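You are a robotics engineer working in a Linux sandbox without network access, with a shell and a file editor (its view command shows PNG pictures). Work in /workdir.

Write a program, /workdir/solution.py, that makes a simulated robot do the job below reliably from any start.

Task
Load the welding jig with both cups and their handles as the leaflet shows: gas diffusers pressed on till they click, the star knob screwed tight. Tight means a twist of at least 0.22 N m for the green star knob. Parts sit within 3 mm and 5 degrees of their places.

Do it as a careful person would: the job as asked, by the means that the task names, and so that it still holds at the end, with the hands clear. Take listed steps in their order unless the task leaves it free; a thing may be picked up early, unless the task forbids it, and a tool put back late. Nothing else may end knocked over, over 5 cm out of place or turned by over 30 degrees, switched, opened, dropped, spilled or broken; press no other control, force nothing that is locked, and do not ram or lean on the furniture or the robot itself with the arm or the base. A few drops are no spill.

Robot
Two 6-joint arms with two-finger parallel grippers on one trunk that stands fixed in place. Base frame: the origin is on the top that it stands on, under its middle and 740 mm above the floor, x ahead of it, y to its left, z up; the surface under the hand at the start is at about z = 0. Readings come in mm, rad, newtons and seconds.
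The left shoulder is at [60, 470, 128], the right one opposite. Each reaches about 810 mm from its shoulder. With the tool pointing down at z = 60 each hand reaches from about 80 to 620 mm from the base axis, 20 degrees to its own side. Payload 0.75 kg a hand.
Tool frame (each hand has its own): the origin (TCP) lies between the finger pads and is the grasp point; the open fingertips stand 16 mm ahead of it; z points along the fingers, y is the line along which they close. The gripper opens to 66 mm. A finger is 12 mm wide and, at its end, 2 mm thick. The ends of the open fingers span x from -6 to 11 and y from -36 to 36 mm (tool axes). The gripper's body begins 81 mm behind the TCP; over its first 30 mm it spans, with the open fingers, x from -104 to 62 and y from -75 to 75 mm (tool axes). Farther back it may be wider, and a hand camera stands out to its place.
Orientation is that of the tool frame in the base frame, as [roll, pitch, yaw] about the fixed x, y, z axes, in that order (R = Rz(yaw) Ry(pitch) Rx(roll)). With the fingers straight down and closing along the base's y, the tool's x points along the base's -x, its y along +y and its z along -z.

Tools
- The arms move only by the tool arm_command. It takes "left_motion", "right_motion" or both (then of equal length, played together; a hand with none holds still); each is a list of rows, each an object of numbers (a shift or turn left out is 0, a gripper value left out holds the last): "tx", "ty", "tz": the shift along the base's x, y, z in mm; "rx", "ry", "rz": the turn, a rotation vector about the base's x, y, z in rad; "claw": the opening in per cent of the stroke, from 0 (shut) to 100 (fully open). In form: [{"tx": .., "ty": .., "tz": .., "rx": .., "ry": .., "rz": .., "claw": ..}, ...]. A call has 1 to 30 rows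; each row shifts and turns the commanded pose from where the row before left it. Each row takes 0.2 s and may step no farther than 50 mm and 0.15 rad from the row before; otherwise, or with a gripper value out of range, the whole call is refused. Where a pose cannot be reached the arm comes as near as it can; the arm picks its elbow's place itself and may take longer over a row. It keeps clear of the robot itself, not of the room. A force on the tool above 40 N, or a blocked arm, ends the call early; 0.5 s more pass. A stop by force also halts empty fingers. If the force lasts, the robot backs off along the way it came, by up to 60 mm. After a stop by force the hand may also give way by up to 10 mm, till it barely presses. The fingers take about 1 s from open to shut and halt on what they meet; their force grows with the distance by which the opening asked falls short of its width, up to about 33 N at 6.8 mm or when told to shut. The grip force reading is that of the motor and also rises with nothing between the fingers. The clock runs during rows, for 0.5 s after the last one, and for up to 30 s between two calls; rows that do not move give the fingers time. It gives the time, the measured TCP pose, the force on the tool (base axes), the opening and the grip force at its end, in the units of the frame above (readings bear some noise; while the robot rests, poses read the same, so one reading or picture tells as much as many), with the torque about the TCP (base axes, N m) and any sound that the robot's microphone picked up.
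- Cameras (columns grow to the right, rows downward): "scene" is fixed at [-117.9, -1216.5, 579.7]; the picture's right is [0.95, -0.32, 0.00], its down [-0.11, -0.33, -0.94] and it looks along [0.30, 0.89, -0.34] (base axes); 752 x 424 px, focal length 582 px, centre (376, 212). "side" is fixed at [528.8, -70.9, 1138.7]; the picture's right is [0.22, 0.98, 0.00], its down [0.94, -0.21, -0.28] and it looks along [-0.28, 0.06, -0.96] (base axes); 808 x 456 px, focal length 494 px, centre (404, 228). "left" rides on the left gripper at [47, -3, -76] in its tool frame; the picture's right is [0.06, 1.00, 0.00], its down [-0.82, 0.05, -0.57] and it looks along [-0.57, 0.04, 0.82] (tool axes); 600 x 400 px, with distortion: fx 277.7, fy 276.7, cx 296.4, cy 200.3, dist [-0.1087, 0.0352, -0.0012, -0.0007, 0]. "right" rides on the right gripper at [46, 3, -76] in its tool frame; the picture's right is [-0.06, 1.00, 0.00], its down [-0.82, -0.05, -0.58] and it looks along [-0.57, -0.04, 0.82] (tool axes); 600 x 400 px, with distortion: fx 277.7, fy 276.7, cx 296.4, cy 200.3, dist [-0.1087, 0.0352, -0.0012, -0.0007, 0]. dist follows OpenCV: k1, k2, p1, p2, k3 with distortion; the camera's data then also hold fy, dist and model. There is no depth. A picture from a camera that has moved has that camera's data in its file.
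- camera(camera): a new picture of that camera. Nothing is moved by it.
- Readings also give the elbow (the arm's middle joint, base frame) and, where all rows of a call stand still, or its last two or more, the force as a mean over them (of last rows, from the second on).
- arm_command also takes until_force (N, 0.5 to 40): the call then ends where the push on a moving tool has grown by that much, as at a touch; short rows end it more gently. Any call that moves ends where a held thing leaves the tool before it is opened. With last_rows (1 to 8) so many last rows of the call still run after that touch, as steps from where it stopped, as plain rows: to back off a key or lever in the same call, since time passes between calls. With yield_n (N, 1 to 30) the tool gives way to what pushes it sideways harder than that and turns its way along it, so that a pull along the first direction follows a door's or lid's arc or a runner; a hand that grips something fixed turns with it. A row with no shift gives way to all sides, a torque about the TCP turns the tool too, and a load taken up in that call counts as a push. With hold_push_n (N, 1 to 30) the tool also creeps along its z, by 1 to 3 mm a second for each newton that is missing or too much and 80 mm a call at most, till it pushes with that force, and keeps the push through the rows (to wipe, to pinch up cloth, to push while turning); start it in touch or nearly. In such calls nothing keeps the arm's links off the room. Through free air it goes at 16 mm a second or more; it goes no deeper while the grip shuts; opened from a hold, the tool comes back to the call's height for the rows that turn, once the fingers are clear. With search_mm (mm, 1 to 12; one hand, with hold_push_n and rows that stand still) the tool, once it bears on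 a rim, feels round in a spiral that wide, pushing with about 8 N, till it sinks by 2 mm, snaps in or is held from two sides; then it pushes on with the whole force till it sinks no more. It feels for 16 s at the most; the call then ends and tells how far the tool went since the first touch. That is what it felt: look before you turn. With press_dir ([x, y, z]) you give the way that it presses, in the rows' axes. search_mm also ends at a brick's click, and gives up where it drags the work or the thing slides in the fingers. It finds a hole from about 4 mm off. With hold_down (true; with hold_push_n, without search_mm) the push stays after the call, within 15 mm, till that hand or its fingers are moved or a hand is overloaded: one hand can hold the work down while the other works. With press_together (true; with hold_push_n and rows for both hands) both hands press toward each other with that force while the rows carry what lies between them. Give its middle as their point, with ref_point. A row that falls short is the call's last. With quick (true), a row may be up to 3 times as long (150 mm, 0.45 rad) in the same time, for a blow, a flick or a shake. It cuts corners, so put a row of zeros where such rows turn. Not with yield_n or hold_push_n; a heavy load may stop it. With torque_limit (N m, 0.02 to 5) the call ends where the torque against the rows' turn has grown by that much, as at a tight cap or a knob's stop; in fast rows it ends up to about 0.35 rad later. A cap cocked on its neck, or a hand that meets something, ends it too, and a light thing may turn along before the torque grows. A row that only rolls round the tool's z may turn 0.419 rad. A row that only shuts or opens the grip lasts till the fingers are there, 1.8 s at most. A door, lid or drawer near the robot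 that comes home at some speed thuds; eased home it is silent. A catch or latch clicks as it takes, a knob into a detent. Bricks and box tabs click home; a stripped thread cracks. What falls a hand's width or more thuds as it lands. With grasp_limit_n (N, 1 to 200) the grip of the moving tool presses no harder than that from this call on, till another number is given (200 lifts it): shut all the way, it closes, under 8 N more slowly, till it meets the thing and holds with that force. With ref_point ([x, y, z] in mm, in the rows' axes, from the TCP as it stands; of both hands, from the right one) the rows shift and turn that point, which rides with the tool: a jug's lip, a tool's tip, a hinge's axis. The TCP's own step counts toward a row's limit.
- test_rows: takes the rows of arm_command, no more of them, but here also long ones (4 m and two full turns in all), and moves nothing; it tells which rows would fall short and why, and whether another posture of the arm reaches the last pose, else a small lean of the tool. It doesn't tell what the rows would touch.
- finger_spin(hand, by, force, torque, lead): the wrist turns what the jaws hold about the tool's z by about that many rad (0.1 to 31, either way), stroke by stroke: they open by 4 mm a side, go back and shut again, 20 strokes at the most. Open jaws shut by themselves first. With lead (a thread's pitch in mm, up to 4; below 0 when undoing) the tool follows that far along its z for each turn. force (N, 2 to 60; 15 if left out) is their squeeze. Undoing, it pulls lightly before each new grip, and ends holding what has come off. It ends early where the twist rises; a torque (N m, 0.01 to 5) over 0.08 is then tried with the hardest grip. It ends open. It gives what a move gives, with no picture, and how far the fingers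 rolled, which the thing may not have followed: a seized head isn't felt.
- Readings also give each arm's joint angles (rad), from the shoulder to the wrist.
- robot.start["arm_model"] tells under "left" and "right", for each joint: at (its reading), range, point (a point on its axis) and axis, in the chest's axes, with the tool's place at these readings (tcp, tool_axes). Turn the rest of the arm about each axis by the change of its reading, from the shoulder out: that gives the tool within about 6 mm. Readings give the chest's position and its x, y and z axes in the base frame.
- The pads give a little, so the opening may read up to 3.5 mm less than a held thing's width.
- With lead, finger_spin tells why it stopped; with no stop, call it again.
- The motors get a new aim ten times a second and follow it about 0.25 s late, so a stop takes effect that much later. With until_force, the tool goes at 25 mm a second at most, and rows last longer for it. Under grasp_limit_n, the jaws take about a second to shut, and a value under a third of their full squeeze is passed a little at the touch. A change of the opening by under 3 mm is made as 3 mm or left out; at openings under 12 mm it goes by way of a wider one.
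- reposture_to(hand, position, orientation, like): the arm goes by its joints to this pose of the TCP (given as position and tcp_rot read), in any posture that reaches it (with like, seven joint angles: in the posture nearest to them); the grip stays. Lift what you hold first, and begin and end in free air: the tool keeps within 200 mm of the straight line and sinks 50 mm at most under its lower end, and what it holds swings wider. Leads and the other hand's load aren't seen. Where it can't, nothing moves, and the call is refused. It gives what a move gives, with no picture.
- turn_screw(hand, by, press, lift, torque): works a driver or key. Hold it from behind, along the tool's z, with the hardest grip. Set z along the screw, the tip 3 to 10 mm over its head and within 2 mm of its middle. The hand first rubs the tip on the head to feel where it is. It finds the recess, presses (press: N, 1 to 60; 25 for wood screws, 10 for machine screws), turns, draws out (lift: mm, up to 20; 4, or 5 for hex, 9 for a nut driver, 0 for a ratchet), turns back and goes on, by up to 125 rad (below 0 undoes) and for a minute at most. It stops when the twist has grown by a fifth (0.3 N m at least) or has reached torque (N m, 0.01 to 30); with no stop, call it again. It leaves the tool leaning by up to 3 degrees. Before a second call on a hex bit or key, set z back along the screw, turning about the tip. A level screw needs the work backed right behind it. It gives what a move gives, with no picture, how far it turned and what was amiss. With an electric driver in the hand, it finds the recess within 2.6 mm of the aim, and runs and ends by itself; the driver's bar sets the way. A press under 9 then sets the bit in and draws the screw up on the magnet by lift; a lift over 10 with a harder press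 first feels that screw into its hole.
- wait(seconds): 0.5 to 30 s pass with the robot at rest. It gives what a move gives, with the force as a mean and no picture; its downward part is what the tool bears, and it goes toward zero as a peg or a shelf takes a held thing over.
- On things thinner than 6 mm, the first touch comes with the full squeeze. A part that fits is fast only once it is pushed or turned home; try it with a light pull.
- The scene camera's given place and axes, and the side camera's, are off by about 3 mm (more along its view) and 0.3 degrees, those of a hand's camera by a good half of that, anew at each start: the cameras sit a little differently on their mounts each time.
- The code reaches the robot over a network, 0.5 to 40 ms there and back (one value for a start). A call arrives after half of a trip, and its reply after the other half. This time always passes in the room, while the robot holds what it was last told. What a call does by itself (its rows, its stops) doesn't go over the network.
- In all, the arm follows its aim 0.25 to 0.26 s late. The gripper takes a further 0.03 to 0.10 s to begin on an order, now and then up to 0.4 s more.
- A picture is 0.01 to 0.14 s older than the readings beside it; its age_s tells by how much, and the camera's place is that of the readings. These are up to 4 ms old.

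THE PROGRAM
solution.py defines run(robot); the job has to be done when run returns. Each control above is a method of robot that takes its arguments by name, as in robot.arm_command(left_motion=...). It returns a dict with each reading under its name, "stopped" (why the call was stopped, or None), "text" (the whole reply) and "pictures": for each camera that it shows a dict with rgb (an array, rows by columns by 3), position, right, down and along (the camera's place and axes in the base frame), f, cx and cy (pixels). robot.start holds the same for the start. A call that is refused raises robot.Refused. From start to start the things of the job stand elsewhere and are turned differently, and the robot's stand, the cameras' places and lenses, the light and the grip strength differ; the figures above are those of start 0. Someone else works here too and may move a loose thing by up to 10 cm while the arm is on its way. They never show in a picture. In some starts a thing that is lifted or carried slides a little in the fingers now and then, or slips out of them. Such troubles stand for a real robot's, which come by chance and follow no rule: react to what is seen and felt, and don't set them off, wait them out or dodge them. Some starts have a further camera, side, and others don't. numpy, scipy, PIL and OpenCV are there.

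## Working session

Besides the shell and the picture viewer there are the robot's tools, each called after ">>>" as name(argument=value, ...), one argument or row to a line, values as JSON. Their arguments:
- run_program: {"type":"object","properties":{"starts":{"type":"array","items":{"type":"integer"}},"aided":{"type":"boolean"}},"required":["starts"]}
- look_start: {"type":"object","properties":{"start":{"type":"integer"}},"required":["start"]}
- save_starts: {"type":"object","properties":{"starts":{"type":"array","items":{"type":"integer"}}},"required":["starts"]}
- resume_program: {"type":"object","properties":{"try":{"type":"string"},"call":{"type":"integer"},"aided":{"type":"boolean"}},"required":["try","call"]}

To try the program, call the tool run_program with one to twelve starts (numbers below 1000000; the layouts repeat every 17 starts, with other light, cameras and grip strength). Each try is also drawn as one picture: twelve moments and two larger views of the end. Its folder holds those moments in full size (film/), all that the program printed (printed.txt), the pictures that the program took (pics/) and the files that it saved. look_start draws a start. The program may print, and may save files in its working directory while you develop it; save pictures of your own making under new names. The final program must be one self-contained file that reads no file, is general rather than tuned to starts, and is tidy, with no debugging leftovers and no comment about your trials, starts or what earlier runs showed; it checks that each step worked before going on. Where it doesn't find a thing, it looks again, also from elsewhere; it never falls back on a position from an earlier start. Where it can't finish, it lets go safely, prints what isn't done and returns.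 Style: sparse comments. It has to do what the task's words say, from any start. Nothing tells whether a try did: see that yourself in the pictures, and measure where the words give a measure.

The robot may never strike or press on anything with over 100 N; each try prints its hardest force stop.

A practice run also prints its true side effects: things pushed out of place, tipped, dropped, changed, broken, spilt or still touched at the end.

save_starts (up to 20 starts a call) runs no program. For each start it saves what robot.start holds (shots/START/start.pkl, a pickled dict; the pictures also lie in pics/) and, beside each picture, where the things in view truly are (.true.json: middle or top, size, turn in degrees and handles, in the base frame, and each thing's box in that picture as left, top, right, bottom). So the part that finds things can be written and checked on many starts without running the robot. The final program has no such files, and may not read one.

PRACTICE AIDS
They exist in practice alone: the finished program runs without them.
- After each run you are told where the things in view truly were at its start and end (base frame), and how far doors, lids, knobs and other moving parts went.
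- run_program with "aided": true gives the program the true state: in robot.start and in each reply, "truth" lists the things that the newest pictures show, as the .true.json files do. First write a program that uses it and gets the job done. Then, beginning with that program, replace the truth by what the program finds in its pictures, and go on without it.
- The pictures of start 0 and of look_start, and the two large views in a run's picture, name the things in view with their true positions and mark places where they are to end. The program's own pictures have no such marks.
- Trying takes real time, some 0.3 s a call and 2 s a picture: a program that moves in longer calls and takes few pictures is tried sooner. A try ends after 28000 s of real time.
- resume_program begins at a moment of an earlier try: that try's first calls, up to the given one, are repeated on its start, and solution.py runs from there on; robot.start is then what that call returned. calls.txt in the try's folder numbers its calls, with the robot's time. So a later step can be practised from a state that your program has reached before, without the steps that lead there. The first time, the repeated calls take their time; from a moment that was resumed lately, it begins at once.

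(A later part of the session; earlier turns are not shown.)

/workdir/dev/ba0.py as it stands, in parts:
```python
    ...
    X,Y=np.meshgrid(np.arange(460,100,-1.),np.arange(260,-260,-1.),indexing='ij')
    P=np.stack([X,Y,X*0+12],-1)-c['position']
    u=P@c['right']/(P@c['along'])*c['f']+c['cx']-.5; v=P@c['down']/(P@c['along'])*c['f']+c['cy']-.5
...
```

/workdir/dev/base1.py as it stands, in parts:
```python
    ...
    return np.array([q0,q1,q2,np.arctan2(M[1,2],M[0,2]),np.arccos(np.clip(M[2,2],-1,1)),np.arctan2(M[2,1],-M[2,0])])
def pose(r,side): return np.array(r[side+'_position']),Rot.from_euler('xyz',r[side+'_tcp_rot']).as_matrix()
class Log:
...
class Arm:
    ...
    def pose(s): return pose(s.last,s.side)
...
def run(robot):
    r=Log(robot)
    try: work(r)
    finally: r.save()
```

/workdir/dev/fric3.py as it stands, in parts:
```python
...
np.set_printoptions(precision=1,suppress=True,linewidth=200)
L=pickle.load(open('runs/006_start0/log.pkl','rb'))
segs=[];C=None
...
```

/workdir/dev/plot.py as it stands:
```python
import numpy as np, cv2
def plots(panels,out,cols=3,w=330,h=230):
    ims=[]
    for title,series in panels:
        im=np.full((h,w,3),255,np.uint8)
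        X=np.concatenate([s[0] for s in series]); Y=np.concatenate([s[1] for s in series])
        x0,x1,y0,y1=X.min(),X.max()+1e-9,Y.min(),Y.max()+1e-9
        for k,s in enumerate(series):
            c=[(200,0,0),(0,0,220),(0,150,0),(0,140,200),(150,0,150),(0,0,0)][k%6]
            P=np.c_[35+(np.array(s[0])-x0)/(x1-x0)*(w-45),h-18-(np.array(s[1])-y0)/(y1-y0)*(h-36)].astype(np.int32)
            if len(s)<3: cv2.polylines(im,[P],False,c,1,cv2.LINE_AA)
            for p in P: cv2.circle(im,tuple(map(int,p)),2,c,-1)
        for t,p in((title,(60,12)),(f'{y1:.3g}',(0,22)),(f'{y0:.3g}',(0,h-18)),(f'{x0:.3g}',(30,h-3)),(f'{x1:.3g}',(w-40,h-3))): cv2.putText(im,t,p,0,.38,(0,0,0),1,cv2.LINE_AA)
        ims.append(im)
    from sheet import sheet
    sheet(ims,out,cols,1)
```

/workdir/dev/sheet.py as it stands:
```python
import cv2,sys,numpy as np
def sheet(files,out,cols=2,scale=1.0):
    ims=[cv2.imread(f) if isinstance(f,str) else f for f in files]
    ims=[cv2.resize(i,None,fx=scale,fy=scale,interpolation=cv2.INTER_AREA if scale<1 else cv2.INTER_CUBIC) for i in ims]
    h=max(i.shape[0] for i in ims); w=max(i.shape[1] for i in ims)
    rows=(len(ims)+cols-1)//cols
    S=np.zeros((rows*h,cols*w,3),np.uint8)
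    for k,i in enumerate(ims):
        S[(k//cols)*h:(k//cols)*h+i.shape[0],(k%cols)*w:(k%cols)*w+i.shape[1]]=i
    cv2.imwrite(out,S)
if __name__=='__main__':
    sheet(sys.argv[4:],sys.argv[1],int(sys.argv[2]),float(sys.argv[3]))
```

View /tmp/a.png

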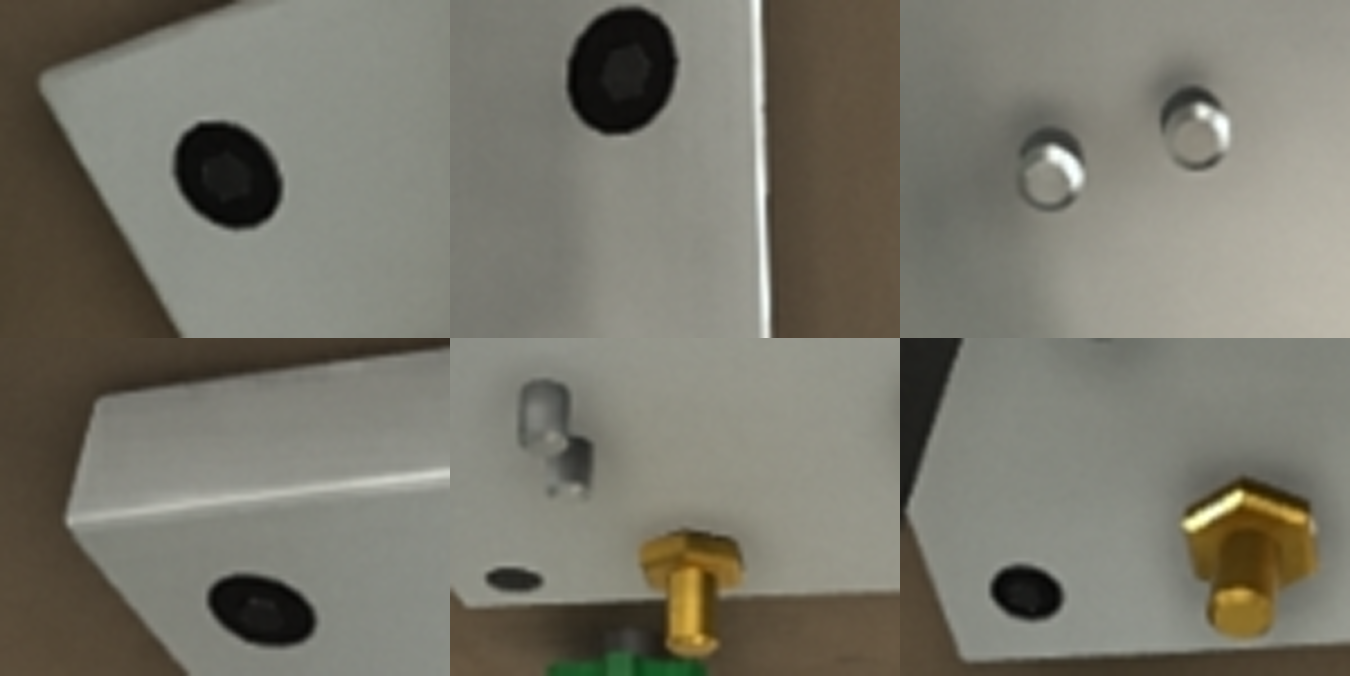

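```bash
cd /workdir; mkdir -p src; cat > src/a_geom.py <<'E'
"""Loads cup jig 417: nests, blocks, diffusers, cups, handles, discs, bar, collar, star knob.

The arms' readings are only roughly true, so every grasp and every fit is steered by the hand
camera: edge models of the jig and of the parts give their poses relative to the hand.
Lengths are in mm, angles in rad; a pose is a 4 x 4 matrix.
"""
import itertools

import cv2
import numpy as np
from scipy.spatial import ConvexHull
from scipy.spatial.transform import Rotation

norm = np.linalg.norm
inv = np.linalg.inv
UP = np.array([0.0, 0.0, 1.0])


# ---------------------------------------------------------------- poses

def shift(x=0.0, y=0.0, z=0.0):
    T = np.eye(4)
    T[:3, 3] = x, y, z
    return T


def turn(x=0.0, y=0.0, z=0.0):
    T = np.eye(4)
    T[:3, :3] = cv2.Rodrigues(np.array([x, y, z], float))[0]
    return T


def from_twist(t):
    return shift(*t[:3]) @ turn(*t[3:6])


def rotvec(T):
    return Rotation.from_matrix(T[:3, :3]).as_rotvec()


def to_twist(T):
    return np.r_[T[:3, 3], rotvec(T)]


def gap(A, B):
    """Shift and turn, in the outer axes, that take pose A to pose B."""
    return np.r_[B[:3, 3] - A[:3, 3], rotvec(B[:3, :3] @ A[:3, :3].T)]


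def moved(A, step):
    B = turn(*step[3:]) @ A
    B[:3, 3] = A[:3, 3] + step[:3]
    return B


def apply(T, P):
    return np.asarray(P) @ T[:3, :3].T + T[:3, 3]


def wrap(angle, period=2 * np.pi):
    return (angle + period / 2) % period - period / 2


def yaw_of(T):
    return np.arctan2(T[1, 0], T[0, 0])


def tilt_of(T):
    return np.arccos(np.clip(T[2, 2], -1, 1))


def ramp(x, zero, one):
    return np.clip((x - zero) / (one - zero), 0, 1)


DOWN = turn(y=np.pi)


E
cat > src/b_shapes.py <<'E'
# ---------------------------------------------------------------- shapes

class Solid:
    """A convex body, with points sampled along its edges."""

    def __init__(self, corners, tone=None, spacing=1.5):
        hull = ConvexHull(np.asarray(corners, float))
        self.corners, self.tone = hull.points[hull.vertices], tone
        self.planes = np.unique(hull.equations.round(5), axis=0)
        self.centre = (self.corners.min(0) + self.corners.max(0)) / 2
        self.radius = norm(self.corners - self.centre, axis=1).max()
        rows = []
        for face, k in np.argwhere(hull.neighbors > np.arange(len(hull.neighbors))[:, None]) if tone else ():
            n1, n2 = hull.equations[[face, hull.neighbors[face, k]], :3]
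            if n1 @ n2 < 0.9999:
                a, b = hull.points[np.delete(hull.simplices[face], k)]
                length = norm(b - a)
                count = max(1, round(length / spacing))
                at = a + (np.arange(count)[:, None] + 0.5) / count * (b - a)
                rows.append(np.c_[at, np.tile(np.r_[(b - a) / length, n1, n2, length / count], (count, 1))])
        self.edges = np.vstack(rows) if rows else np.zeros((0, 13))

    def outline(self, eye):
        """Rows of point, tangent, outward direction and length along the silhouette."""
        e = self.edges
        ray = eye - e[:, :3]
        e = e[((ray * e[:, 6:9]).sum(1) > 0) != ((ray * e[:, 9:12]).sum(1) > 0)]
        out = np.cross(e[:, 3:6], eye - e[:, :3])
        out *= (np.sign((out * (e[:, 6:9] + e[:, 9:12])).sum(1)) / (norm(out, axis=1) + 1e-9))[:, None]
        return np.c_[e[:, :6], out, e[:, 12]]

    def hides(self, eye, P, grow=0.0, far=1.0):
        """Which sight lines from eye to P (prolonged far times) pass through the body."""
        ray, to = P - eye, self.centre - eye
        near = to @ to - (ray @ to) ** 2 / (ray * ray).sum(1) < (self.radius + 2 * abs(grow)) ** 2
        if near.any():
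            slope = ray[near] @ self.planes[:, :3].T + 1e-12
            t = (grow - self.planes[:, :3] @ eye - self.planes[:, 3]) / slope
            near[near] = np.where(slope < 0, t, 0).max(1, initial=0) < np.where(slope > 0, t, far).min(1, initial=far)
        return near

    def distance(self, P):
        return (P @ self.planes[:, :3].T + self.planes[:, 3]).max(1)


def box(x, y, z, tone=None, spacing=1.5):
    return Solid(list(itertools.product(x, y, z)), tone, spacing)


def circle(r, z, at=(0, 0), count=None, phase=0.0):
    a = phase + np.linspace(0, 2 * np.pi, count or int(np.clip(4 * r, 28, 72)), endpoint=False)
    return np.c_[at[0] + r * np.cos(a), at[1] + r * np.sin(a), np.full(len(a), z)]


def lathe(profile, tone=None, at=(0, 0), count=None, phase=0.0):
    count = count or len(circle(max(r for r, _ in profile), 0))
    return Solid(np.vstack([circle(r, z, at, count, phase) for r, z in profile]), tone)


def ring(r, z, tone, at=(0, 0)):
    """A level circular edge on a part's face, such as the mouth of a hole."""
    out = circle(1, 0, count=len(circle(r, 0)))
    length = np.full(len(out), 2 * np.pi * r / len(out))
    return np.c_[circle(r, z, at), np.cross(UP, out), out, length], tone


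class Shape:
    def __init__(self, solids, marks=()):
        self.solids, self.marks = list(solids), list(marks)
        self.corners = np.vstack([s.corners for s in self.solids])

    def hides(self, eye, P, grow=0.0, far=1.0):
        return np.any([s.hides(eye, P, grow, far) for s in self.solids], axis=0)

    def edges(self, eye):
        """The edges that show from eye, as (rows, tone) pairs."""
        found = []
        for solid in self.solids:
            if solid.tone:
                e = solid.outline(eye)
                for other in self.solids:
                    if other is not solid and len(e):
                        far = 9.0 if other.tone == solid.tone else 1.0
                        e = e[~other.hides(eye, e[:, :3] + 0.5 * e[:, 6:9] + 0.01 * (eye - e[:, :3]), far=far)]
                found.append((e, solid.tone))
        for e, tone in self.marks:
            if eye[2] > e[0, 2] + 10:
                found.append((e[~self.hides(eye, e[:, :3] + 0.3 * UP)], tone))
        return found


E
cat > src/d_vision.py <<'E'
# ---------------------------------------------------------------- vision

BENCH_CHROMA = np.array([0.21, 0.25])


def chroma(rgb):
    logs = np.log(rgb + 8.0)
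    return logs[..., 0] - logs[..., 1], logs[..., 1] - logs[..., 2]


def likeness(tone, rgb, level):
    """How well white-balanced colours fit a material, from 0 to 1; level is the bench's brightness."""
    a, b = chroma(rgb)
    light = rgb.mean(-1) / level
    if tone == "red":
        return ramp(a - 0.8 * np.maximum(b, 0), 0.2, 0.6)
    if tone == "green":
        return ramp(-a, 0.1, 0.5) * ramp(b, 0.0, 0.25)
    if tone == "blue":
        return ramp(-a - b, 0.15, 0.6) * ramp(-b, 0.0, 0.15)
    if tone == "copper":
        return ramp(a + 0.5 * b, 0.45, 0.8) * ramp(a - 0.3 * b, 0.1, 0.25) * ramp(b - 0.4 * a, -0.05, 0.15)
    if tone == "brass":
        return ramp(b, 0.3, 0.55) * ramp(a - 0.25 * b, 0.42, 0.28) * ramp(a, -0.1, 0.05)
    if tone == "plate":
        return ramp(a + b, 0.4, 0.2) * ramp(a + b, -0.4, -0.2) * ramp(light, 0.4, 0.9)
    if tone == "grey":
        return ramp(a + b, 0.42, 0.22) * ramp(a + b, -0.4, -0.2) * ramp(a, -0.3, -0.15)
    if tone == "dark":
        return ramp(np.log(light + 0.05), 0.5, -1.3)
    raise ValueError(tone)


class View:
    """One picture with its camera; pose is the camera's place in the base frame."""

    def __init__(self, picture):
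        self.rgb = picture["rgb"].astype(np.float32)
        self.size = np.array(self.rgb.shape[1::-1])
        self.focal = np.array([picture["f"], picture.get("fy", picture["f"])])
        self.centre = np.array([picture["cx"], picture["cy"]]) - 0.5
        self.dist = np.array(picture.get("dist", np.zeros(5)), float)
        self.pose = shift(*picture["position"])
        self.pose[:3, :3] = Rotation.from_matrix(np.c_[picture["right"], picture["down"], picture["along"]]).as_matrix()
        self.level = 85.0
        self.screens = []

    def project(self, P):
        x, y = (P[..., i] / np.maximum(P[..., 2], 1.0) for i in (0, 1))
        k1, k2, p1, p2, _ = self.dist
        r2 = np.minimum(x * x + y * y, 4.0)
        k = 1 + k1 * r2 + k2 * r2 * r2
        u = x * k + 2 * p1 * x * y + p2 * (r2 + 2 * x * x)
        v = y * k + p1 * (r2 + 2 * y * y) + 2 * p2 * x * y
        return np.stack([u, v], -1) * self.focal + self.centre

    def shows(self, P, border=3.0, screens=()):
        """Which points (camera frame) lie in the picture and behind neither finger nor screen."""
        uv = self.project(P)
        ok = (P[:, 2] > 0.4 * norm(P[:, :2], axis=1)) & ((uv > border) & (uv < self.size - 1 - border)).all(1)
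        for shape, T in [*self.screens, *screens]:
            if ok.any():
                back = inv(T)
                ok[ok] = ~shape.hides(back[:3, 3], apply(back, P[ok]), grow=1.0)
        return ok

    def sample(self, uv):
        uv = uv.astype(np.float32)
        return cv2.remap(self.rgb, uv[..., 0], uv[..., 1], cv2.INTER_LINEAR, borderMode=cv2.BORDER_REPLICATE)


class Trace:
    """The edges of a shape at pose T (camera frame), and the picture's evidence across each of them."""

    STEP = 0.5

    def __init__(self, view, shape, T, reach, screens=()):
        groups = shape.edges(inv(T)[:3, 3])
        e = np.vstack([rows for rows, _ in groups])
        tones = np.concatenate([[tone] * len(rows) for rows, tone in groups])
        seen = view.shows(apply(T, e[:, :3]), screens=screens)
        e, self.tones = e[seen], tones[seen]
        self.points = e[:, :3]
        self.uv = view.project(apply(T, self.points))
        if len(e) == 0:
            return
        slope = np.stack([view.project(apply(T, self.points + d)) - self.uv for d in np.eye(3) * 0.01], -1) * 100
        along = np.einsum("nij,nj->ni", slope, e[:, 3:6])
        pixels = norm(along, axis=1) + 1e-9
        along /= pixels[:, None]
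        self.normal = along[:, ::-1] * [1, -1]
        self.normal *= np.sign(np.einsum("ni,nij,nj->n", self.normal, slope, e[:, 6:9]))[:, None]
        g = np.einsum("ni,nij->nj", self.normal, slope)
        self.jacobian = np.c_[g, np.cross(self.points, g)]
        self.weight = np.minimum(pixels * e[:, 9], 6.0) / 6.0
        self.offsets = np.arange(-reach - 3, reach + 3.01, self.STEP)
        line = self.uv[:, None] + self.offsets[None, :, None] * self.normal[:, None]
        colours = sum(view.sample(line + k * along[:, None]) for k in (-1.2, 0, 1.2)) / 3
        colours = cv2.GaussianBlur(colours, (7, 1), 1.0)
        self.contrast = norm(np.gradient(colours, axis=1), axis=2) / (colours.mean(2) + 0.3 * view.level)
        self.slope = norm(np.gradient(colours, axis=1), axis=2)
        gate = np.ones_like(self.contrast)
        for tone in set(self.tones):
            rows = self.tones == tone
            if tone == "ridge":
                light = colours[rows].mean(2)
                crest = np.maximum(light - np.maximum(np.roll(light, 4, 1), np.roll(light, -4, 1)), 0)
                self.contrast[rows] = crest / (light + 0.3 * view.level) * 0.6
                self.slope[rows] = 2 * light - np.roll(light, 3, 1) - np.roll(light, -3, 1)
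            elif tone != "any":
                fits = likeness(tone, colours[rows], view.level)
                gate[rows] = ramp(np.roll(fits, 4, 1) - np.roll(fits, -4, 1), 0.03, 0.3)
        self.evidence = gate * self.contrast / (self.contrast + 0.05)
        self.evidence[:, :6] = self.evidence[:, -6:] = 0

    def peaks(self):
        """Offset and strength of the three best edge candidates across each point."""
        s = self.slope
        left, right = np.roll(s, 1, 1), np.roll(s, -1, 1)
        strength = np.where((s >= left) & (s > right), ramp(self.evidence, 0.2, 0.8), 0)
        at = self.offsets + self.STEP * 0.5 * (right - left) / np.maximum(2 * s - left - right, 1e-6)
        best = np.argsort(-strength, axis=1)[:, :3]
        return np.take_along_axis(at, best, 1).clip(-200, 200), np.take_along_axis(strength, best, 1)


class Fit:
    """Pose of a shape in the camera frame. spread (6 x k) spans how far the guess may be off."""

    def __init__(self, view, shape, guess, spread, screens=(), tries=300):
        spread = np.diag(spread) if np.ndim(spread) == 1 else spread
        self.pose, self.support, self.length, self.info = guess, 0.0, 0.0, np.zeros((6, 6))
        trace = Trace(view, shape, guess, 1, screens)
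        if len(trace.uv) < 12:
            return
        reach = float(np.clip(2.5 * np.percentile(norm(trace.jacobian @ spread, axis=1), 80), 4, 45))
        x = np.zeros(spread.shape[1])
        for stage, reach in enumerate((reach, min(reach, 6), 3)):
            trace = Trace(view, shape, self.pose, reach, screens)
            if len(trace.uv) < 12:
                return
            at, strength = trace.peaks()
            J = trace.jacobian @ spread
            starts = np.zeros((1, len(x)))
            if stage == 0 and reach > 5:
                starts = np.vstack([starts, np.random.default_rng(0).normal(size=(tries, len(x)))])
                miss = at[None] - (starts @ J.T)[..., None]
                score = (strength / (1 + (miss / (0.15 * reach)) ** 2)).max(2) @ trace.weight
                starts = starts[np.r_[0, np.argsort(-score)[:6]]]
            widths = np.geomspace(max(0.25 * reach, 1.0), 0.7, 8 if stage == 0 else 4)
            runs = [self.descend(J, at, strength, trace.weight, x, dx, widths) for dx in starts]
            _, dx, weight, miss = max(runs, key=lambda run: run[0])
            x = x + dx
            self.pose = guess @ from_twist(spread @ x)
        self.trace, self.miss = trace, miss
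        self.hit = (np.abs(miss) < 1.2) & (weight > 0.05 * trace.weight)
        self.length = 6 * trace.weight.sum()
        self.support = trace.weight[self.hit].sum() / trace.weight.sum()
        self.info = trace.jacobian.T @ (trace.jacobian * weight[:, None])
        self.strain = norm(x)

    @staticmethod
    def descend(J, at, strength, length, x, dx, widths):
        rows = np.arange(len(J))
        for width in widths:
            miss = at - (J @ dx)[:, None]
            pull = strength / (1 + (miss / width) ** 2) ** 2
            best = pull.argmax(1)
            miss, weight = miss[rows, best], pull[rows, best] * length * (0.7 / width) ** 2
            dx = dx + np.linalg.solve(J.T @ (J * weight[:, None]) + np.eye(len(x)), J.T @ (weight * miss) - x - dx)
        return weight.sum() - 0.5 * (x + dx) @ (x + dx), dx, weight, miss


E
cat > dev/lib.py <<'E'
import glob,json,pickle,sys,os,time
sys.path.insert(0,'/workdir/dev')
for f in sorted(glob.glob('/workdir/src/[a-y]_*.py')): exec(compile(open(f).read(),f,'exec'))
from sheet import sheet
from plot import plots
np.set_printoptions(precision=2,suppress=True,linewidth=200)
def load(png):
    d=json.load(open(png[:-4]+'.json')); d['rgb']=cv2.imread(png)[...,::-1].copy(); return d
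def runpics(run):
    """(file, picture dict, last reading, truth) for each camera call"""
    L=pickle.load(open(run+'/log.pkl','rb'))
    fs=sorted((f for f in glob.glob(run+'/pics/*.png') if '/000_' not in f),key=lambda f:int(os.path.basename(f).split('_')[0])); out=[]; last=L[0][2]
    for name,kw,r in L[1:]:
        if name=='camera': out.append((fs[len(out)],kw['camera'],last,r.get('truth')))
        elif 'left_position' in r: last=r
    return out
def readpose(r,side):
    T=shift(*r[side+'_position']); T[:3,:3]=Rotation.from_euler('xyz',r[side+'_tcp_rot']).as_matrix(); return T
def overlay(view,items,z=2,crop=None,text=None,size=None):
    """items: Fit | (shape,T) | points(camera frame)"""
    pts=[]
    for it in items:
        if isinstance(it,Fit):
            if hasattr(it,'trace'): pts+=[(u,(0,255,0) if h else (0,0,255)) for u,h in zip(view.project(apply(it.pose,it.trace.points)),it.hit)]
        elif isinstance(it,tuple): pts+=[(u,(255,255,0)) for u in Trace(view,it[0],it[1],1).uv]
        else: pts+=[(u,(255,0,255)) for u in view.project(it)]
    if crop=='auto' and pts:
        U=np.array([p[0] for p in pts]); c=(U.min(0)+U.max(0))/2; r=(U.max(0)-U.min(0)).max()/2+8; crop=(c[0]-r,c[1]-r,c[0]+r,c[1]+r)
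    if crop is None or crop=='auto': crop=(0,0,*view.size)
    if size: z=size/(crop[2]-crop[0])
    M=np.array([[z,0,-z*crop[0]],[0,z,-z*crop[1]]],float)
    im=cv2.warpAffine(np.clip(view.rgb[...,::-1],0,255).astype('u1'),M,(round(z*(crop[2]-crop[0])),round(z*(crop[3]-crop[1]))),flags=cv2.INTER_CUBIC)
    for u,c in pts:
        if np.abs(u).max()<5000: cv2.circle(im,tuple(int(v) for v in np.round((M@np.r_[u,1])*16)),12,c,-1,cv2.LINE_AA,4)
    if text: cv2.putText(im,text,(3,13),0,.42,(255,255,255),1,cv2.LINE_AA)
    return im
E
cat > dev/ba1.py <<'E'
from lib import *
from scipy.spatial import cKDTree
def finger(s,g): return Solid([(x*w,s*(g/2+t),z) for z,w,ts in((16,7,(0,3)),(-50,24,(2,24)),(-80,26,(4,26))) for x in(-1,1) for t in ts])
def jig(p):
    S=[box((-p['W'],p['W']),(-145,145),(0,p['H']),'plate',3)]
    M=[ring(p['sr'],p['H']+p['sz'],'dark',(a*p['sx'],b*p['sy'])) for a in(-1,1) for b in(-1,1)]
    if p.get('nx'):
        for b in(-1,1):
            S+=[lathe([(p['hr'],p['H']),(p['hr'],p['H']+p['hz'])],'brass',(p['nx'],b*p['ny']),6),lathe([(p['nr'],p['H']+p['hz']),(p['nr'],p['H']+p['nz']-1),(p['nr']-1,p['H']+p['nz'])],'brass',(p['nx'],b*p['ny']))]
        S+=[lathe([(p['tr'],p['H']+8),(p['tr'],p['H']+p['tz']-1),(p['tr']-1,p['H']+p['tz'])],'any',(p['tx'],0))]
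    return Shape(S,M)
def bundle(build,p,free,items,spread,iters=3):
    """items: [view,T]"""
    for it in range(iters):
        sh=build(p); alt=[build({**p,k:p[k]+.05}) for k in free]; A=np.eye(len(free))*.02; b=np.zeros(len(free)); fits=[]
        for item in items:
            v,T=item[:2]; f=Fit(v,sh,T,spread); fits.append(f)
            if f.support<.3: continue
            if len(item)==2: item[1]=f.pose
            tr=Trace(v,sh,f.pose,4); at,st=tr.peaks(); pull=st/(1+(at/(1.5 if it<iters-2 else .8))**2)**2; k=pull.argmax(1); r=at[np.arange(len(k)),k]; w=pull.max(1)*tr.weight
            G=[]
            for s2 in alt:
                t2=Trace(v,s2,f.pose,1); d,i=cKDTree(np.c_[t2.uv,t2.normal*5]).query(np.c_[tr.uv,tr.normal*5]); g=((t2.uv[i]-tr.uv)*(t2.normal[i]+tr.normal)/2).sum(1)/.05; G.append(np.where((d<3)&(abs(g)<6),g,0))
            G=np.array(G).T; J=tr.jacobian; Hh=J.T@(J*w[:,None])+np.diag(1/np.maximum(np.array(spread),1e-6)**2); C=G.T@(J*w[:,None])
            A+=G.T@(G*w[:,None])-C@inv(Hh)@C.T; b+=G.T@(w*r)-C@inv(Hh)@(J.T@(w*r)-(to_twist(inv(T)@f.pose)/np.maximum(np.array(spread),1e-3)**2 if len(item)>2 else 0))
        d=np.linalg.solve(A,b)
        for k,x in zip(free,d): p[k]+=np.clip(1.3*x,-2,2)
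    print({k:(round(float(p[k]),2),round(float(s),2)) for k,s in zip(free,np.sqrt(np.diag(inv(A))))},'support',np.array([f.support for f in fits]))
    return fits
def views(run):
    out=[]
    for f,side,r,tr in runpics(run):
        v=View(load(f)); v.side=side; v.read=readpose(r,side); v.mount=inv(v.read)@v.pose; g=r[side+'_finger_gap']; v.reading=r; v.truth=tr; v.file=f
        v.screens=[(Shape([finger(1,g),finger(-1,g)]),inv(v.mount))]; out.append(v)
    return out
if __name__=='__main__':
    V=views('runs/005_start0')[:16]+views('runs/007_start0')[:9]
    p=dict(W=65,H=15,sr=4.5,sz=.2,sx=53,sy=133)
    sh=jig(p); items=[]
    for v in V:
        T=inv(v.pose)@shift(310,-50,0)
        B=np.array([to_twist(inv(T)@from_twist(d*1e-4)@T)*1e4 for d in np.diag([10,10,10,.05,.05,.05])]).T
        f=Fit(v,sh,T,B,tries=1000); items.append([v,f.pose])
    bundle(jig,p,['W','H','sr','sx','sy','sz'],items,[3,3,3,.02,.02,.02],4)
    p.update(nx=42,ny=105,hr=8,hz=5,nr=3.5,nz=18,tr=4,tz=125,tx=0)
    sheet([overlay(items[i][0],[(jig(p),items[i][1])],1) for i in(0,4,16,18,20,23)],'/tmp/a.png',3)
    pickle.dump([i[1] for i in items],open('/tmp/poses.pkl','wb'))
E
time python3 dev/ba1.py
```

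```text
{'W': (65.0, 0.06), 'H': (13.8, 0.58), 'sr': (4.74, 0.05), 'sx': (51.99, 0.09), 'sy': (132.12, 0.09), 'sz': (1.02, 0.16)} support [0.99 0.99 0.99 0.98 1.   0.99 0.99 1.   0.99 1.   0.99 0.99 0.98 1.   0.99 0.98 1.   0.99 0.95 0.99 0.96 0.96 0.95 0.93 0.53]
real	0m6.326s
user	0m9.444s
sys	0m0.317s
```

View /tmp/a.png

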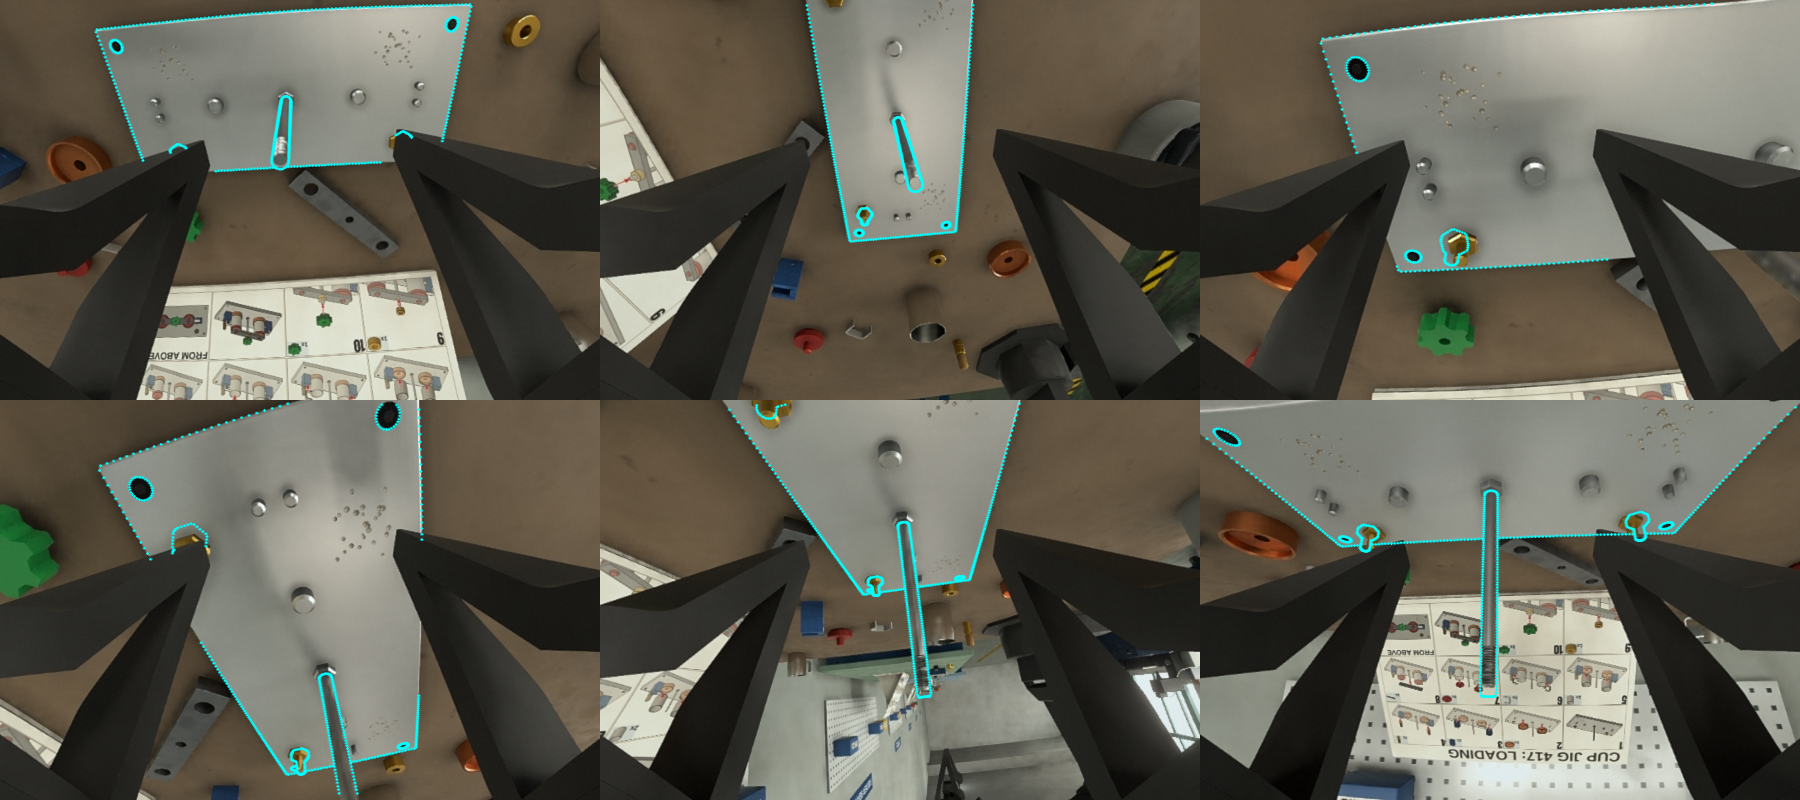

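```bash
cd /workdir; export OMP_NUM_THREADS=1 OPENBLAS_NUM_THREADS=1; cat > dev/ba2.py <<'E'
from ba1 import *
V=views('runs/005_start0')[:16]+views('runs/007_start0')[:9]
items=[[v,T] for v,T in zip(V,pickle.load(open('/tmp/poses.pkl','rb')))]
p=dict(W=65,H=15,sr=4.8,sz=1,sx=52,sy=132,nx=42,ny=101,hr=8.5,hz=5,nr=3.8,nz=18,tr=4,tz=122,tx=0)
items[-1][1]=Fit(items[-1][0],jig(p),items[-1][1],[5,5,5,.05,.05,.05],tries=2000).pose
bundle(jig,p,list(p),items,[3,3,3,.02,.02,.02],7)
pickle.dump([i[1] for i in items],open('/tmp/poses.pkl','wb'))
H=p['H']
def pins(q):
    S=[]
    for b in(-1,1):
        S+=[lathe([(q['ar'],H),(q['ar'],H+q['az']-1.2),(q['ar']-1.2,H+q['az'])],'any',(q['ax'],b*q['ay']))]
        S+=[lathe([(q['br'],H),(q['br'],H+q['bz']-1),(q['br']-1,H+q['bz'])],'any',(a*q['bx'],b*q['by'])) for a in(-1,1)]
    return Shape(S)
q=dict(ar=6,az=8,ax=0,ay=58,br=3,bz=8,bx=7,by=107)
bundle(pins,q,list(q),[i+[0] for i in items],[1e-3]*3+[1e-5]*3,8)
ims=[]
for i,P in [(16,(0,-58)),(16,(0,-107)),(18,(0,-107)),(20,(0,-58)),(24,(0,-107)),(24,(0,-58)),(24,(42,-100)),(16,(42,-100)),(21,None),(23,None)]:
    v,T=items[i]; u=v.project(apply(T,np.array([*P,H+6] if P else [0,0,125.])))
    ims.append(overlay(v,[(pins(q),T),(jig(p),T)],crop=(*(u-30),*(u+30)),size=260))
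sheet(ims,'/tmp/a.png',5)
for v,T in items:
    true=shift(310,-50,0)@inv(T)@inv(v.mount); g=gap(v.read,true)
    print(np.delete(v.reading['right_joint angles'],2),g[:3].round(1),np.degrees(g[3:]))
E
time python3 dev/ba2.py
```

```text
{'W': (65.0, 0.04), 'H': (14.39, 0.31), 'sr': (4.75, 0.05), 'sz': (0.92, 0.14), 'sx': (52.02, 0.08), 'sy': (132.16, 0.09), 'nx': (43.48, 0.11), 'ny': (100.37, 0.11), 'hr': (8.64, 0.1), 'hz': (4.68, 0.29), 'nr': (3.96, 0.14), 'nz': (17.4, 0.33), 'tr': (3.94, 0.03), 'tz': (120.64, 0.27), 'tx': (0.25, 0.13)} support [0.96 0.95 0.97 0.97 0.98 0.96 0.98 0.98 0.98 0.99 0.97 0.98 0.95 0.98 0.98 0.96 0.99 0.99 0.95 0.97 0.96 0.97 0.97 0.94 0.94]
{'ar': (5.1, 0.08), 'az': (10.17, 0.31), 'ax': (-0.33, 0.1), 'ay': (59.42, 0.1), 'br': (1.47, 0.11), 'bz': (6.14, 0.41), 'bx': (6.79, 0.14), 'by': (109.84, 0.15)} support [0.83 0.89 0.95 0.92 0.88 0.9  0.84 0.86 0.97 0.91 0.88 0.74 0.82 0.85 0.81 0.93 0.65 0.58 0.58 0.62 0.49 0.53 0.84 0.77 0.71]
[ 1.1   0.48  1.04 -0.04  1.58  1.11] [  6.3 -11.9  -1.9] [-0.06  4.76  0.5 ]
[0.94 0.31 1.2  0.08 1.7  0.95] [  4.  -10.1  -0.1] [0.91 4.65 0.77]
[ 1.01  0.17  1.35 -0.02  1.57  0.5 ] [ 4.3 -9.  -2.4] [0.29 4.61 0.48]
[1.06 0.72 0.51 0.   1.91 0.07] [ 8.1 -9.  -0.9] [-0.03  4.71  1.58]
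[ 0.99  0.43  1.09 -0.02  1.66 -0.58] [ 3.9 -7.  -1.5] [0.48 4.69 0.53]
[ 1.17  0.56  0.78 -0.03  1.88 -0.41] [ 5.6 -8.2 -1.3] [-0.42  4.57  1.2 ]
[ 1.09  0.57  0.73 -0.14  1.92 -1.16] [ 3.5 -7.6 -2.4] [-0.1   4.64  1.02]
[ 1.    0.37  1.1  -0.02  1.68 -1.61] [ 0.6 -6.9 -2. ] [0.42 4.54 0.72]
[ 1.07  0.24  1.32 -0.01  1.59 -0.93] [ 2.  -6.7 -1.7] [0.13 4.51 0.4 ]
[ 1.    0.24  1.24 -0.01  1.69 -0.4 ] [ 3.4 -6.8 -1.9] [0.42 4.64 0.72]
[1.07 0.47 0.93 0.01 1.75 0.28] [ 6.2 -8.8 -1.1] [0.02 4.64 0.96]
[1.01 0.23 1.4  0.06 1.55 1.02] [  3.9 -10.4  -0.8] [0.55 4.69 0.32]
[ 1.11  0.21  1.29 -0.01  1.64  1.61] [  2.4 -13.3  -1.7] [0.09 4.38 0.67]
[ 1.09  0.73  0.54 -0.03  1.86  1.58] [  6.3 -13.   -1.2] [0.03 4.54 1.46]
[ 1.06  0.24  1.39 -0.04  1.5   1.07] [  4.4 -11.2  -2.1] [0.11 4.71 0.12]
[1.1  0.52 0.96 0.05 1.7  0.81] [  6.7 -10.7  -0.3] [0.03 4.74 0.86]
[0.99 0.33 1.7  0.   1.12 0.99] [  3.9 -10.7  -1.8] [ 0.26  4.32 -1.21]
[ 0.96  0.36  1.64 -0.    1.15  0.46] [ 4.2 -8.9 -1.6] [ 0.44  4.42 -1.16]
[ 0.93  0.3   1.74 -0.    1.11 -0.47] [ 3.1 -5.8 -1.7] [ 0.3   4.41 -1.33]
[ 0.93  0.22  1.68 -0.    1.25 -0.58] [ 2.6 -5.3 -1.6] [ 0.52  4.5  -0.8 ]
[ 0.76  0.04  2.1   0.68  0.65 -1.21] [ 7.3 -1.3  3. ] [ 1.86  3.3  -0.69]
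[ 0.84  0.04  2.    0.88  0.6  -1.26] [ 9.5 -1.4  5.2] [ 1.77  3.16 -0.24]
[ 1.41  0.36  1.38 -0.61  1.34  1.55] [ 11.2 -17.8  -6.8] [-1.89  3.98 -1.75]
[ 1.46  0.42  1.55 -0.76  1.2   1.75] [ 14.1 -20.3  -5.8] [-2.07  3.38 -2.82]
[ 1.43  0.23  2.   -0.86  1.01  1.95] [ 14.1 -22.1  -4.3] [-2.07  2.57 -3.63]
real	0m31.043s
user	0m30.786s
sys	0m0.159s
```

View /tmp/a.png

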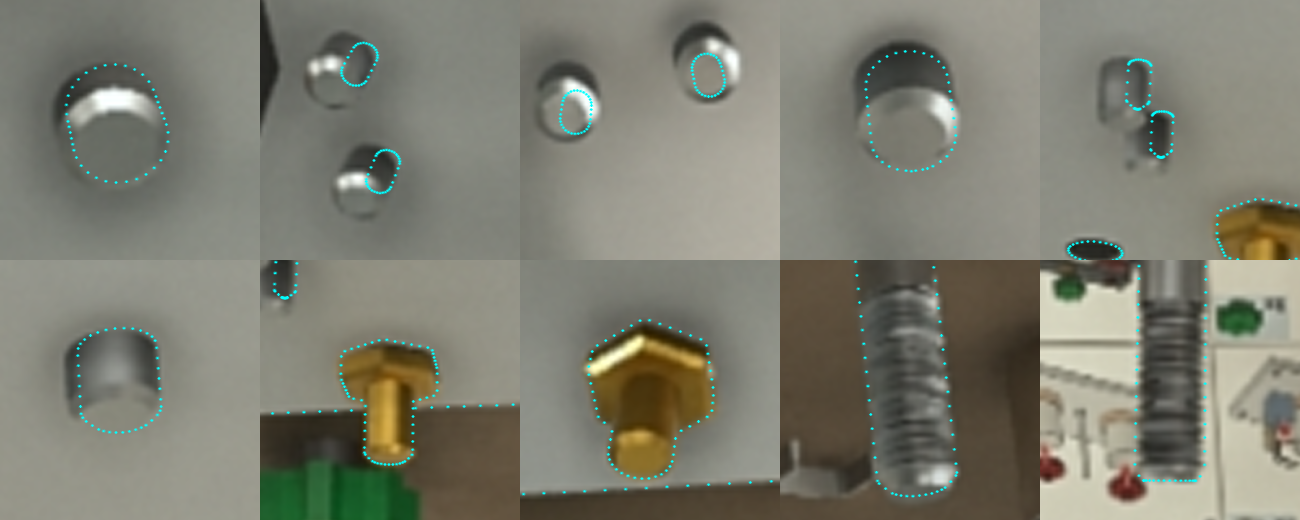

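```bash
cd /workdir; export OMP_NUM_THREADS=1 OPENBLAS_NUM_THREADS=1; cat > src/e_kin.py <<'E'
# ---------------------------------------------------------------- kinematics

UPPER_ARM = np.array([59.55, 0.0, 300.0])
FOREARM, HAND = 300.0, 199.7


def forward(shoulder, q):
    T = shift(*shoulder) @ turn(z=q[0]) @ turn(y=q[1]) @ shift(*UPPER_ARM) @ turn(y=q[2]) @ shift(z=FOREARM)
    return T @ turn(z=q[3]) @ turn(y=q[4]) @ turn(z=q[5]) @ shift(z=HAND)


def inverse(shoulder, T):
    """Joint angles for a tool pose, or None where it is out of reach."""
    wrist = T[:3, 3] - HAND * T[:3, 2] - shoulder
    upper, crank = norm(UPPER_ARM), np.arctan2(UPPER_ARM[0], UPPER_ARM[2])
    cos = (wrist @ wrist - upper ** 2 - FOREARM ** 2) / (2 * upper * FOREARM)
    if abs(cos) >= 1:
        return None
    bend, heading = np.arccos(cos), np.arctan2(wrist[1], wrist[0])
    lean = np.arctan2(norm(wrist[:2]), wrist[2]) - np.arctan2(FOREARM * np.sin(bend), upper + FOREARM * cos)
    M = (turn(z=heading) @ turn(y=lean + bend)).T @ T
    return np.array([heading, lean - crank, bend + crank, np.arctan2(M[1, 2], M[0, 2]),
                     np.arccos(np.clip(M[2, 2], -1, 1)), np.arctan2(M[2, 1], -M[2, 0])])


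E
cat > dev/ba3.py <<'E'
from ba1 import *
from scipy.optimize import least_squares
V=views('runs/005_start0')[:16]+views('runs/007_start0')[:9]
items=[[v,T] for v,T in zip(V,pickle.load(open('/tmp/poses.pkl','rb')))]
p=dict(W=65,H=14.4,sr=4.8,sz=.8,sx=52,sy=132.1,nx=43.8,ny=100.2,hr=8.6,hz=5,nr=4,nz=17.3,tr=4,tz=120.5,tx=0); H=p['H']; sh=jig(p)
def pins(q):
    S=[]
    for b in(-1,1):
        S+=[lathe([(q['ar'],H),(q['ar'],H+q['az']-1.5),(q['ar']-1.5,H+q['az'])],'any',(q['ax'],b*q['ay']))]
        S+=[lathe([(q['br'],H),(q['br'],H+q['bz']-1.2),(q['br']-1.2,H+q['bz'])],'any',(a*q['bx'],b*q['by'])) for a in(-1,1)]
    return Shape(S)
q=dict(ar=6,az=10,ax=0,ay=60,br=3,bz=10,bx=7,by=111)
ims=[]
for i,P in [(16,(0,-60)),(16,(0,-111)),(18,(0,-111)),(24,(0,-111)),(24,(0,-60))]:
    v,T=items[i]; u=v.project(apply(T,np.array([*P,H+6])))
    ims.append(overlay(v,[(pins(q),T)],crop=(*(u-30),*(u+30)),size=260))
sheet(ims,'/tmp/a.png',5)
for v in views('runs/006_start0'):
    T=inv(v.pose)@shift(310,-50,0)
    B=np.array([to_twist(inv(T)@from_twist(d*1e-4)@T)*1e4 for d in np.diag([10,10,10,.05,.05,.05])]).T
    items.append([v,Fit(v,sh,T,B,tries=1000).pose])
D=[]
for v,T in items:
    f=Fit(v,sh,T,[3,3,3,.02,.02,.02]); D.append((v.side,v.read,v.mount,f.pose,f.info,f.support,np.delete(v.reading[v.side+'_joint angles'],2)))
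pickle.dump(D,open('/tmp/D.pkl','wb'))
print(np.array([d[5] for d in D]).min())
E
python3 dev/ba3.py; cat > dev/ba4.py <<'E'
from lib import *
from scipy.optimize import least_squares
D=[d for d in pickle.load(open('/tmp/D.pkl','rb')) if d[0]=='right']
S=np.array([60,-470,128.]); Q=np.array([inverse(S,d[1]) for d in D])
print('ik-joints',(Q-np.array([d[6] for d in D])).std(0)*1000, 'mount',np.std([to_twist(d[2]) for d in D],0)*[1,1,1,1000,1000,1000])
def true(q,x):
    g1=np.sin(q[1]+.196); g2=np.sin(q[1]+q[2]); T=forward(S,q)
    d=x[:6]/1000+np.array([0,x[6]*(g1+.6*g2),x[7]*g2,0,0,0])/1000
    return forward(S,q+d)
def res(x,raw=False):
    out=[]
    for d,q in zip(D,Q):
        M=d[2]@from_twist(x[8:14]*[1,1,1,.001,.001,.001]); J=shift(310+x[14],-50+x[15],x[16])@turn(z=x[17]/1000)
        P=d[3].copy(); P[:3,3]*=1+x[18]/1000
        if raw: out.append(gap(true(q,x),J@inv(P)@inv(M))*[1,1,1,1000,1000,1000]); continue
        e=gap(true(q,x),J@inv(P)@inv(M)); out.append(e/[.4,.4,.4,.002,.002,.002])
    return np.array(out) if raw else np.r_[np.concatenate(out),x/np.r_[[50]*6,30,30,1,1,1,3,3,3,5,5,1,3,10]]
r=least_squares(res,np.zeros(19)); print(r.x,'\n',np.sqrt(np.diag(inv(r.jac.T@r.jac)))); e=res(r.x,True); print(e[:25].std(0),e[25:].std(0))
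P=[]
M=lambda d:d[2]@from_twist(r.x[8:14]*[1,1,1,.001,.001,.001]); J=shift(310+r.x[14],-50+r.x[15],r.x[16])@turn(z=r.x[17]/1000)
QT=np.array([inverse(S,J@inv(d[3])@inv(M(d))) for d in D])
for j in range(6): P.append((f'j{j}',[(Q[25:,j]*1000,(QT-Q)[25:,j]*1000)]))
for j in range(6): P.append((f'res{j}',[(np.arange(len(e)),e[:,j])]))
plots(P,'/tmp/b.png',6,250,180)
a=cv2.imread('/tmp/a.png');b=cv2.imread('/tmp/b.png'); sheet([b,a],'/tmp/a.png',1)
E
python3 dev/ba4.py
```

```text
0.9141468047452117
ik-joints [0.63 0.74 1.17 1.16 1.1  1.08] mount [0.18 0.39 0.2  0.77 1.22 0.66]
[-23.01 -13.04  11.17  69.36  39.26 -27.54   2.67  -2.24  -1.18   1.23   3.35   2.3    0.04   0.43 -10.05   2.62   1.34  -1.67   1.42] 
 [3.04 2.62 3.44 0.38 0.84 3.16 1.32 3.45 0.16 0.18 0.27 0.4  1.73 2.44 1.31 0.79 0.53 2.87 1.1 ]
[0.46 0.26 0.29 1.28 2.06 1.38] [0.24 0.16 0.19 0.5  1.11 0.51]
```

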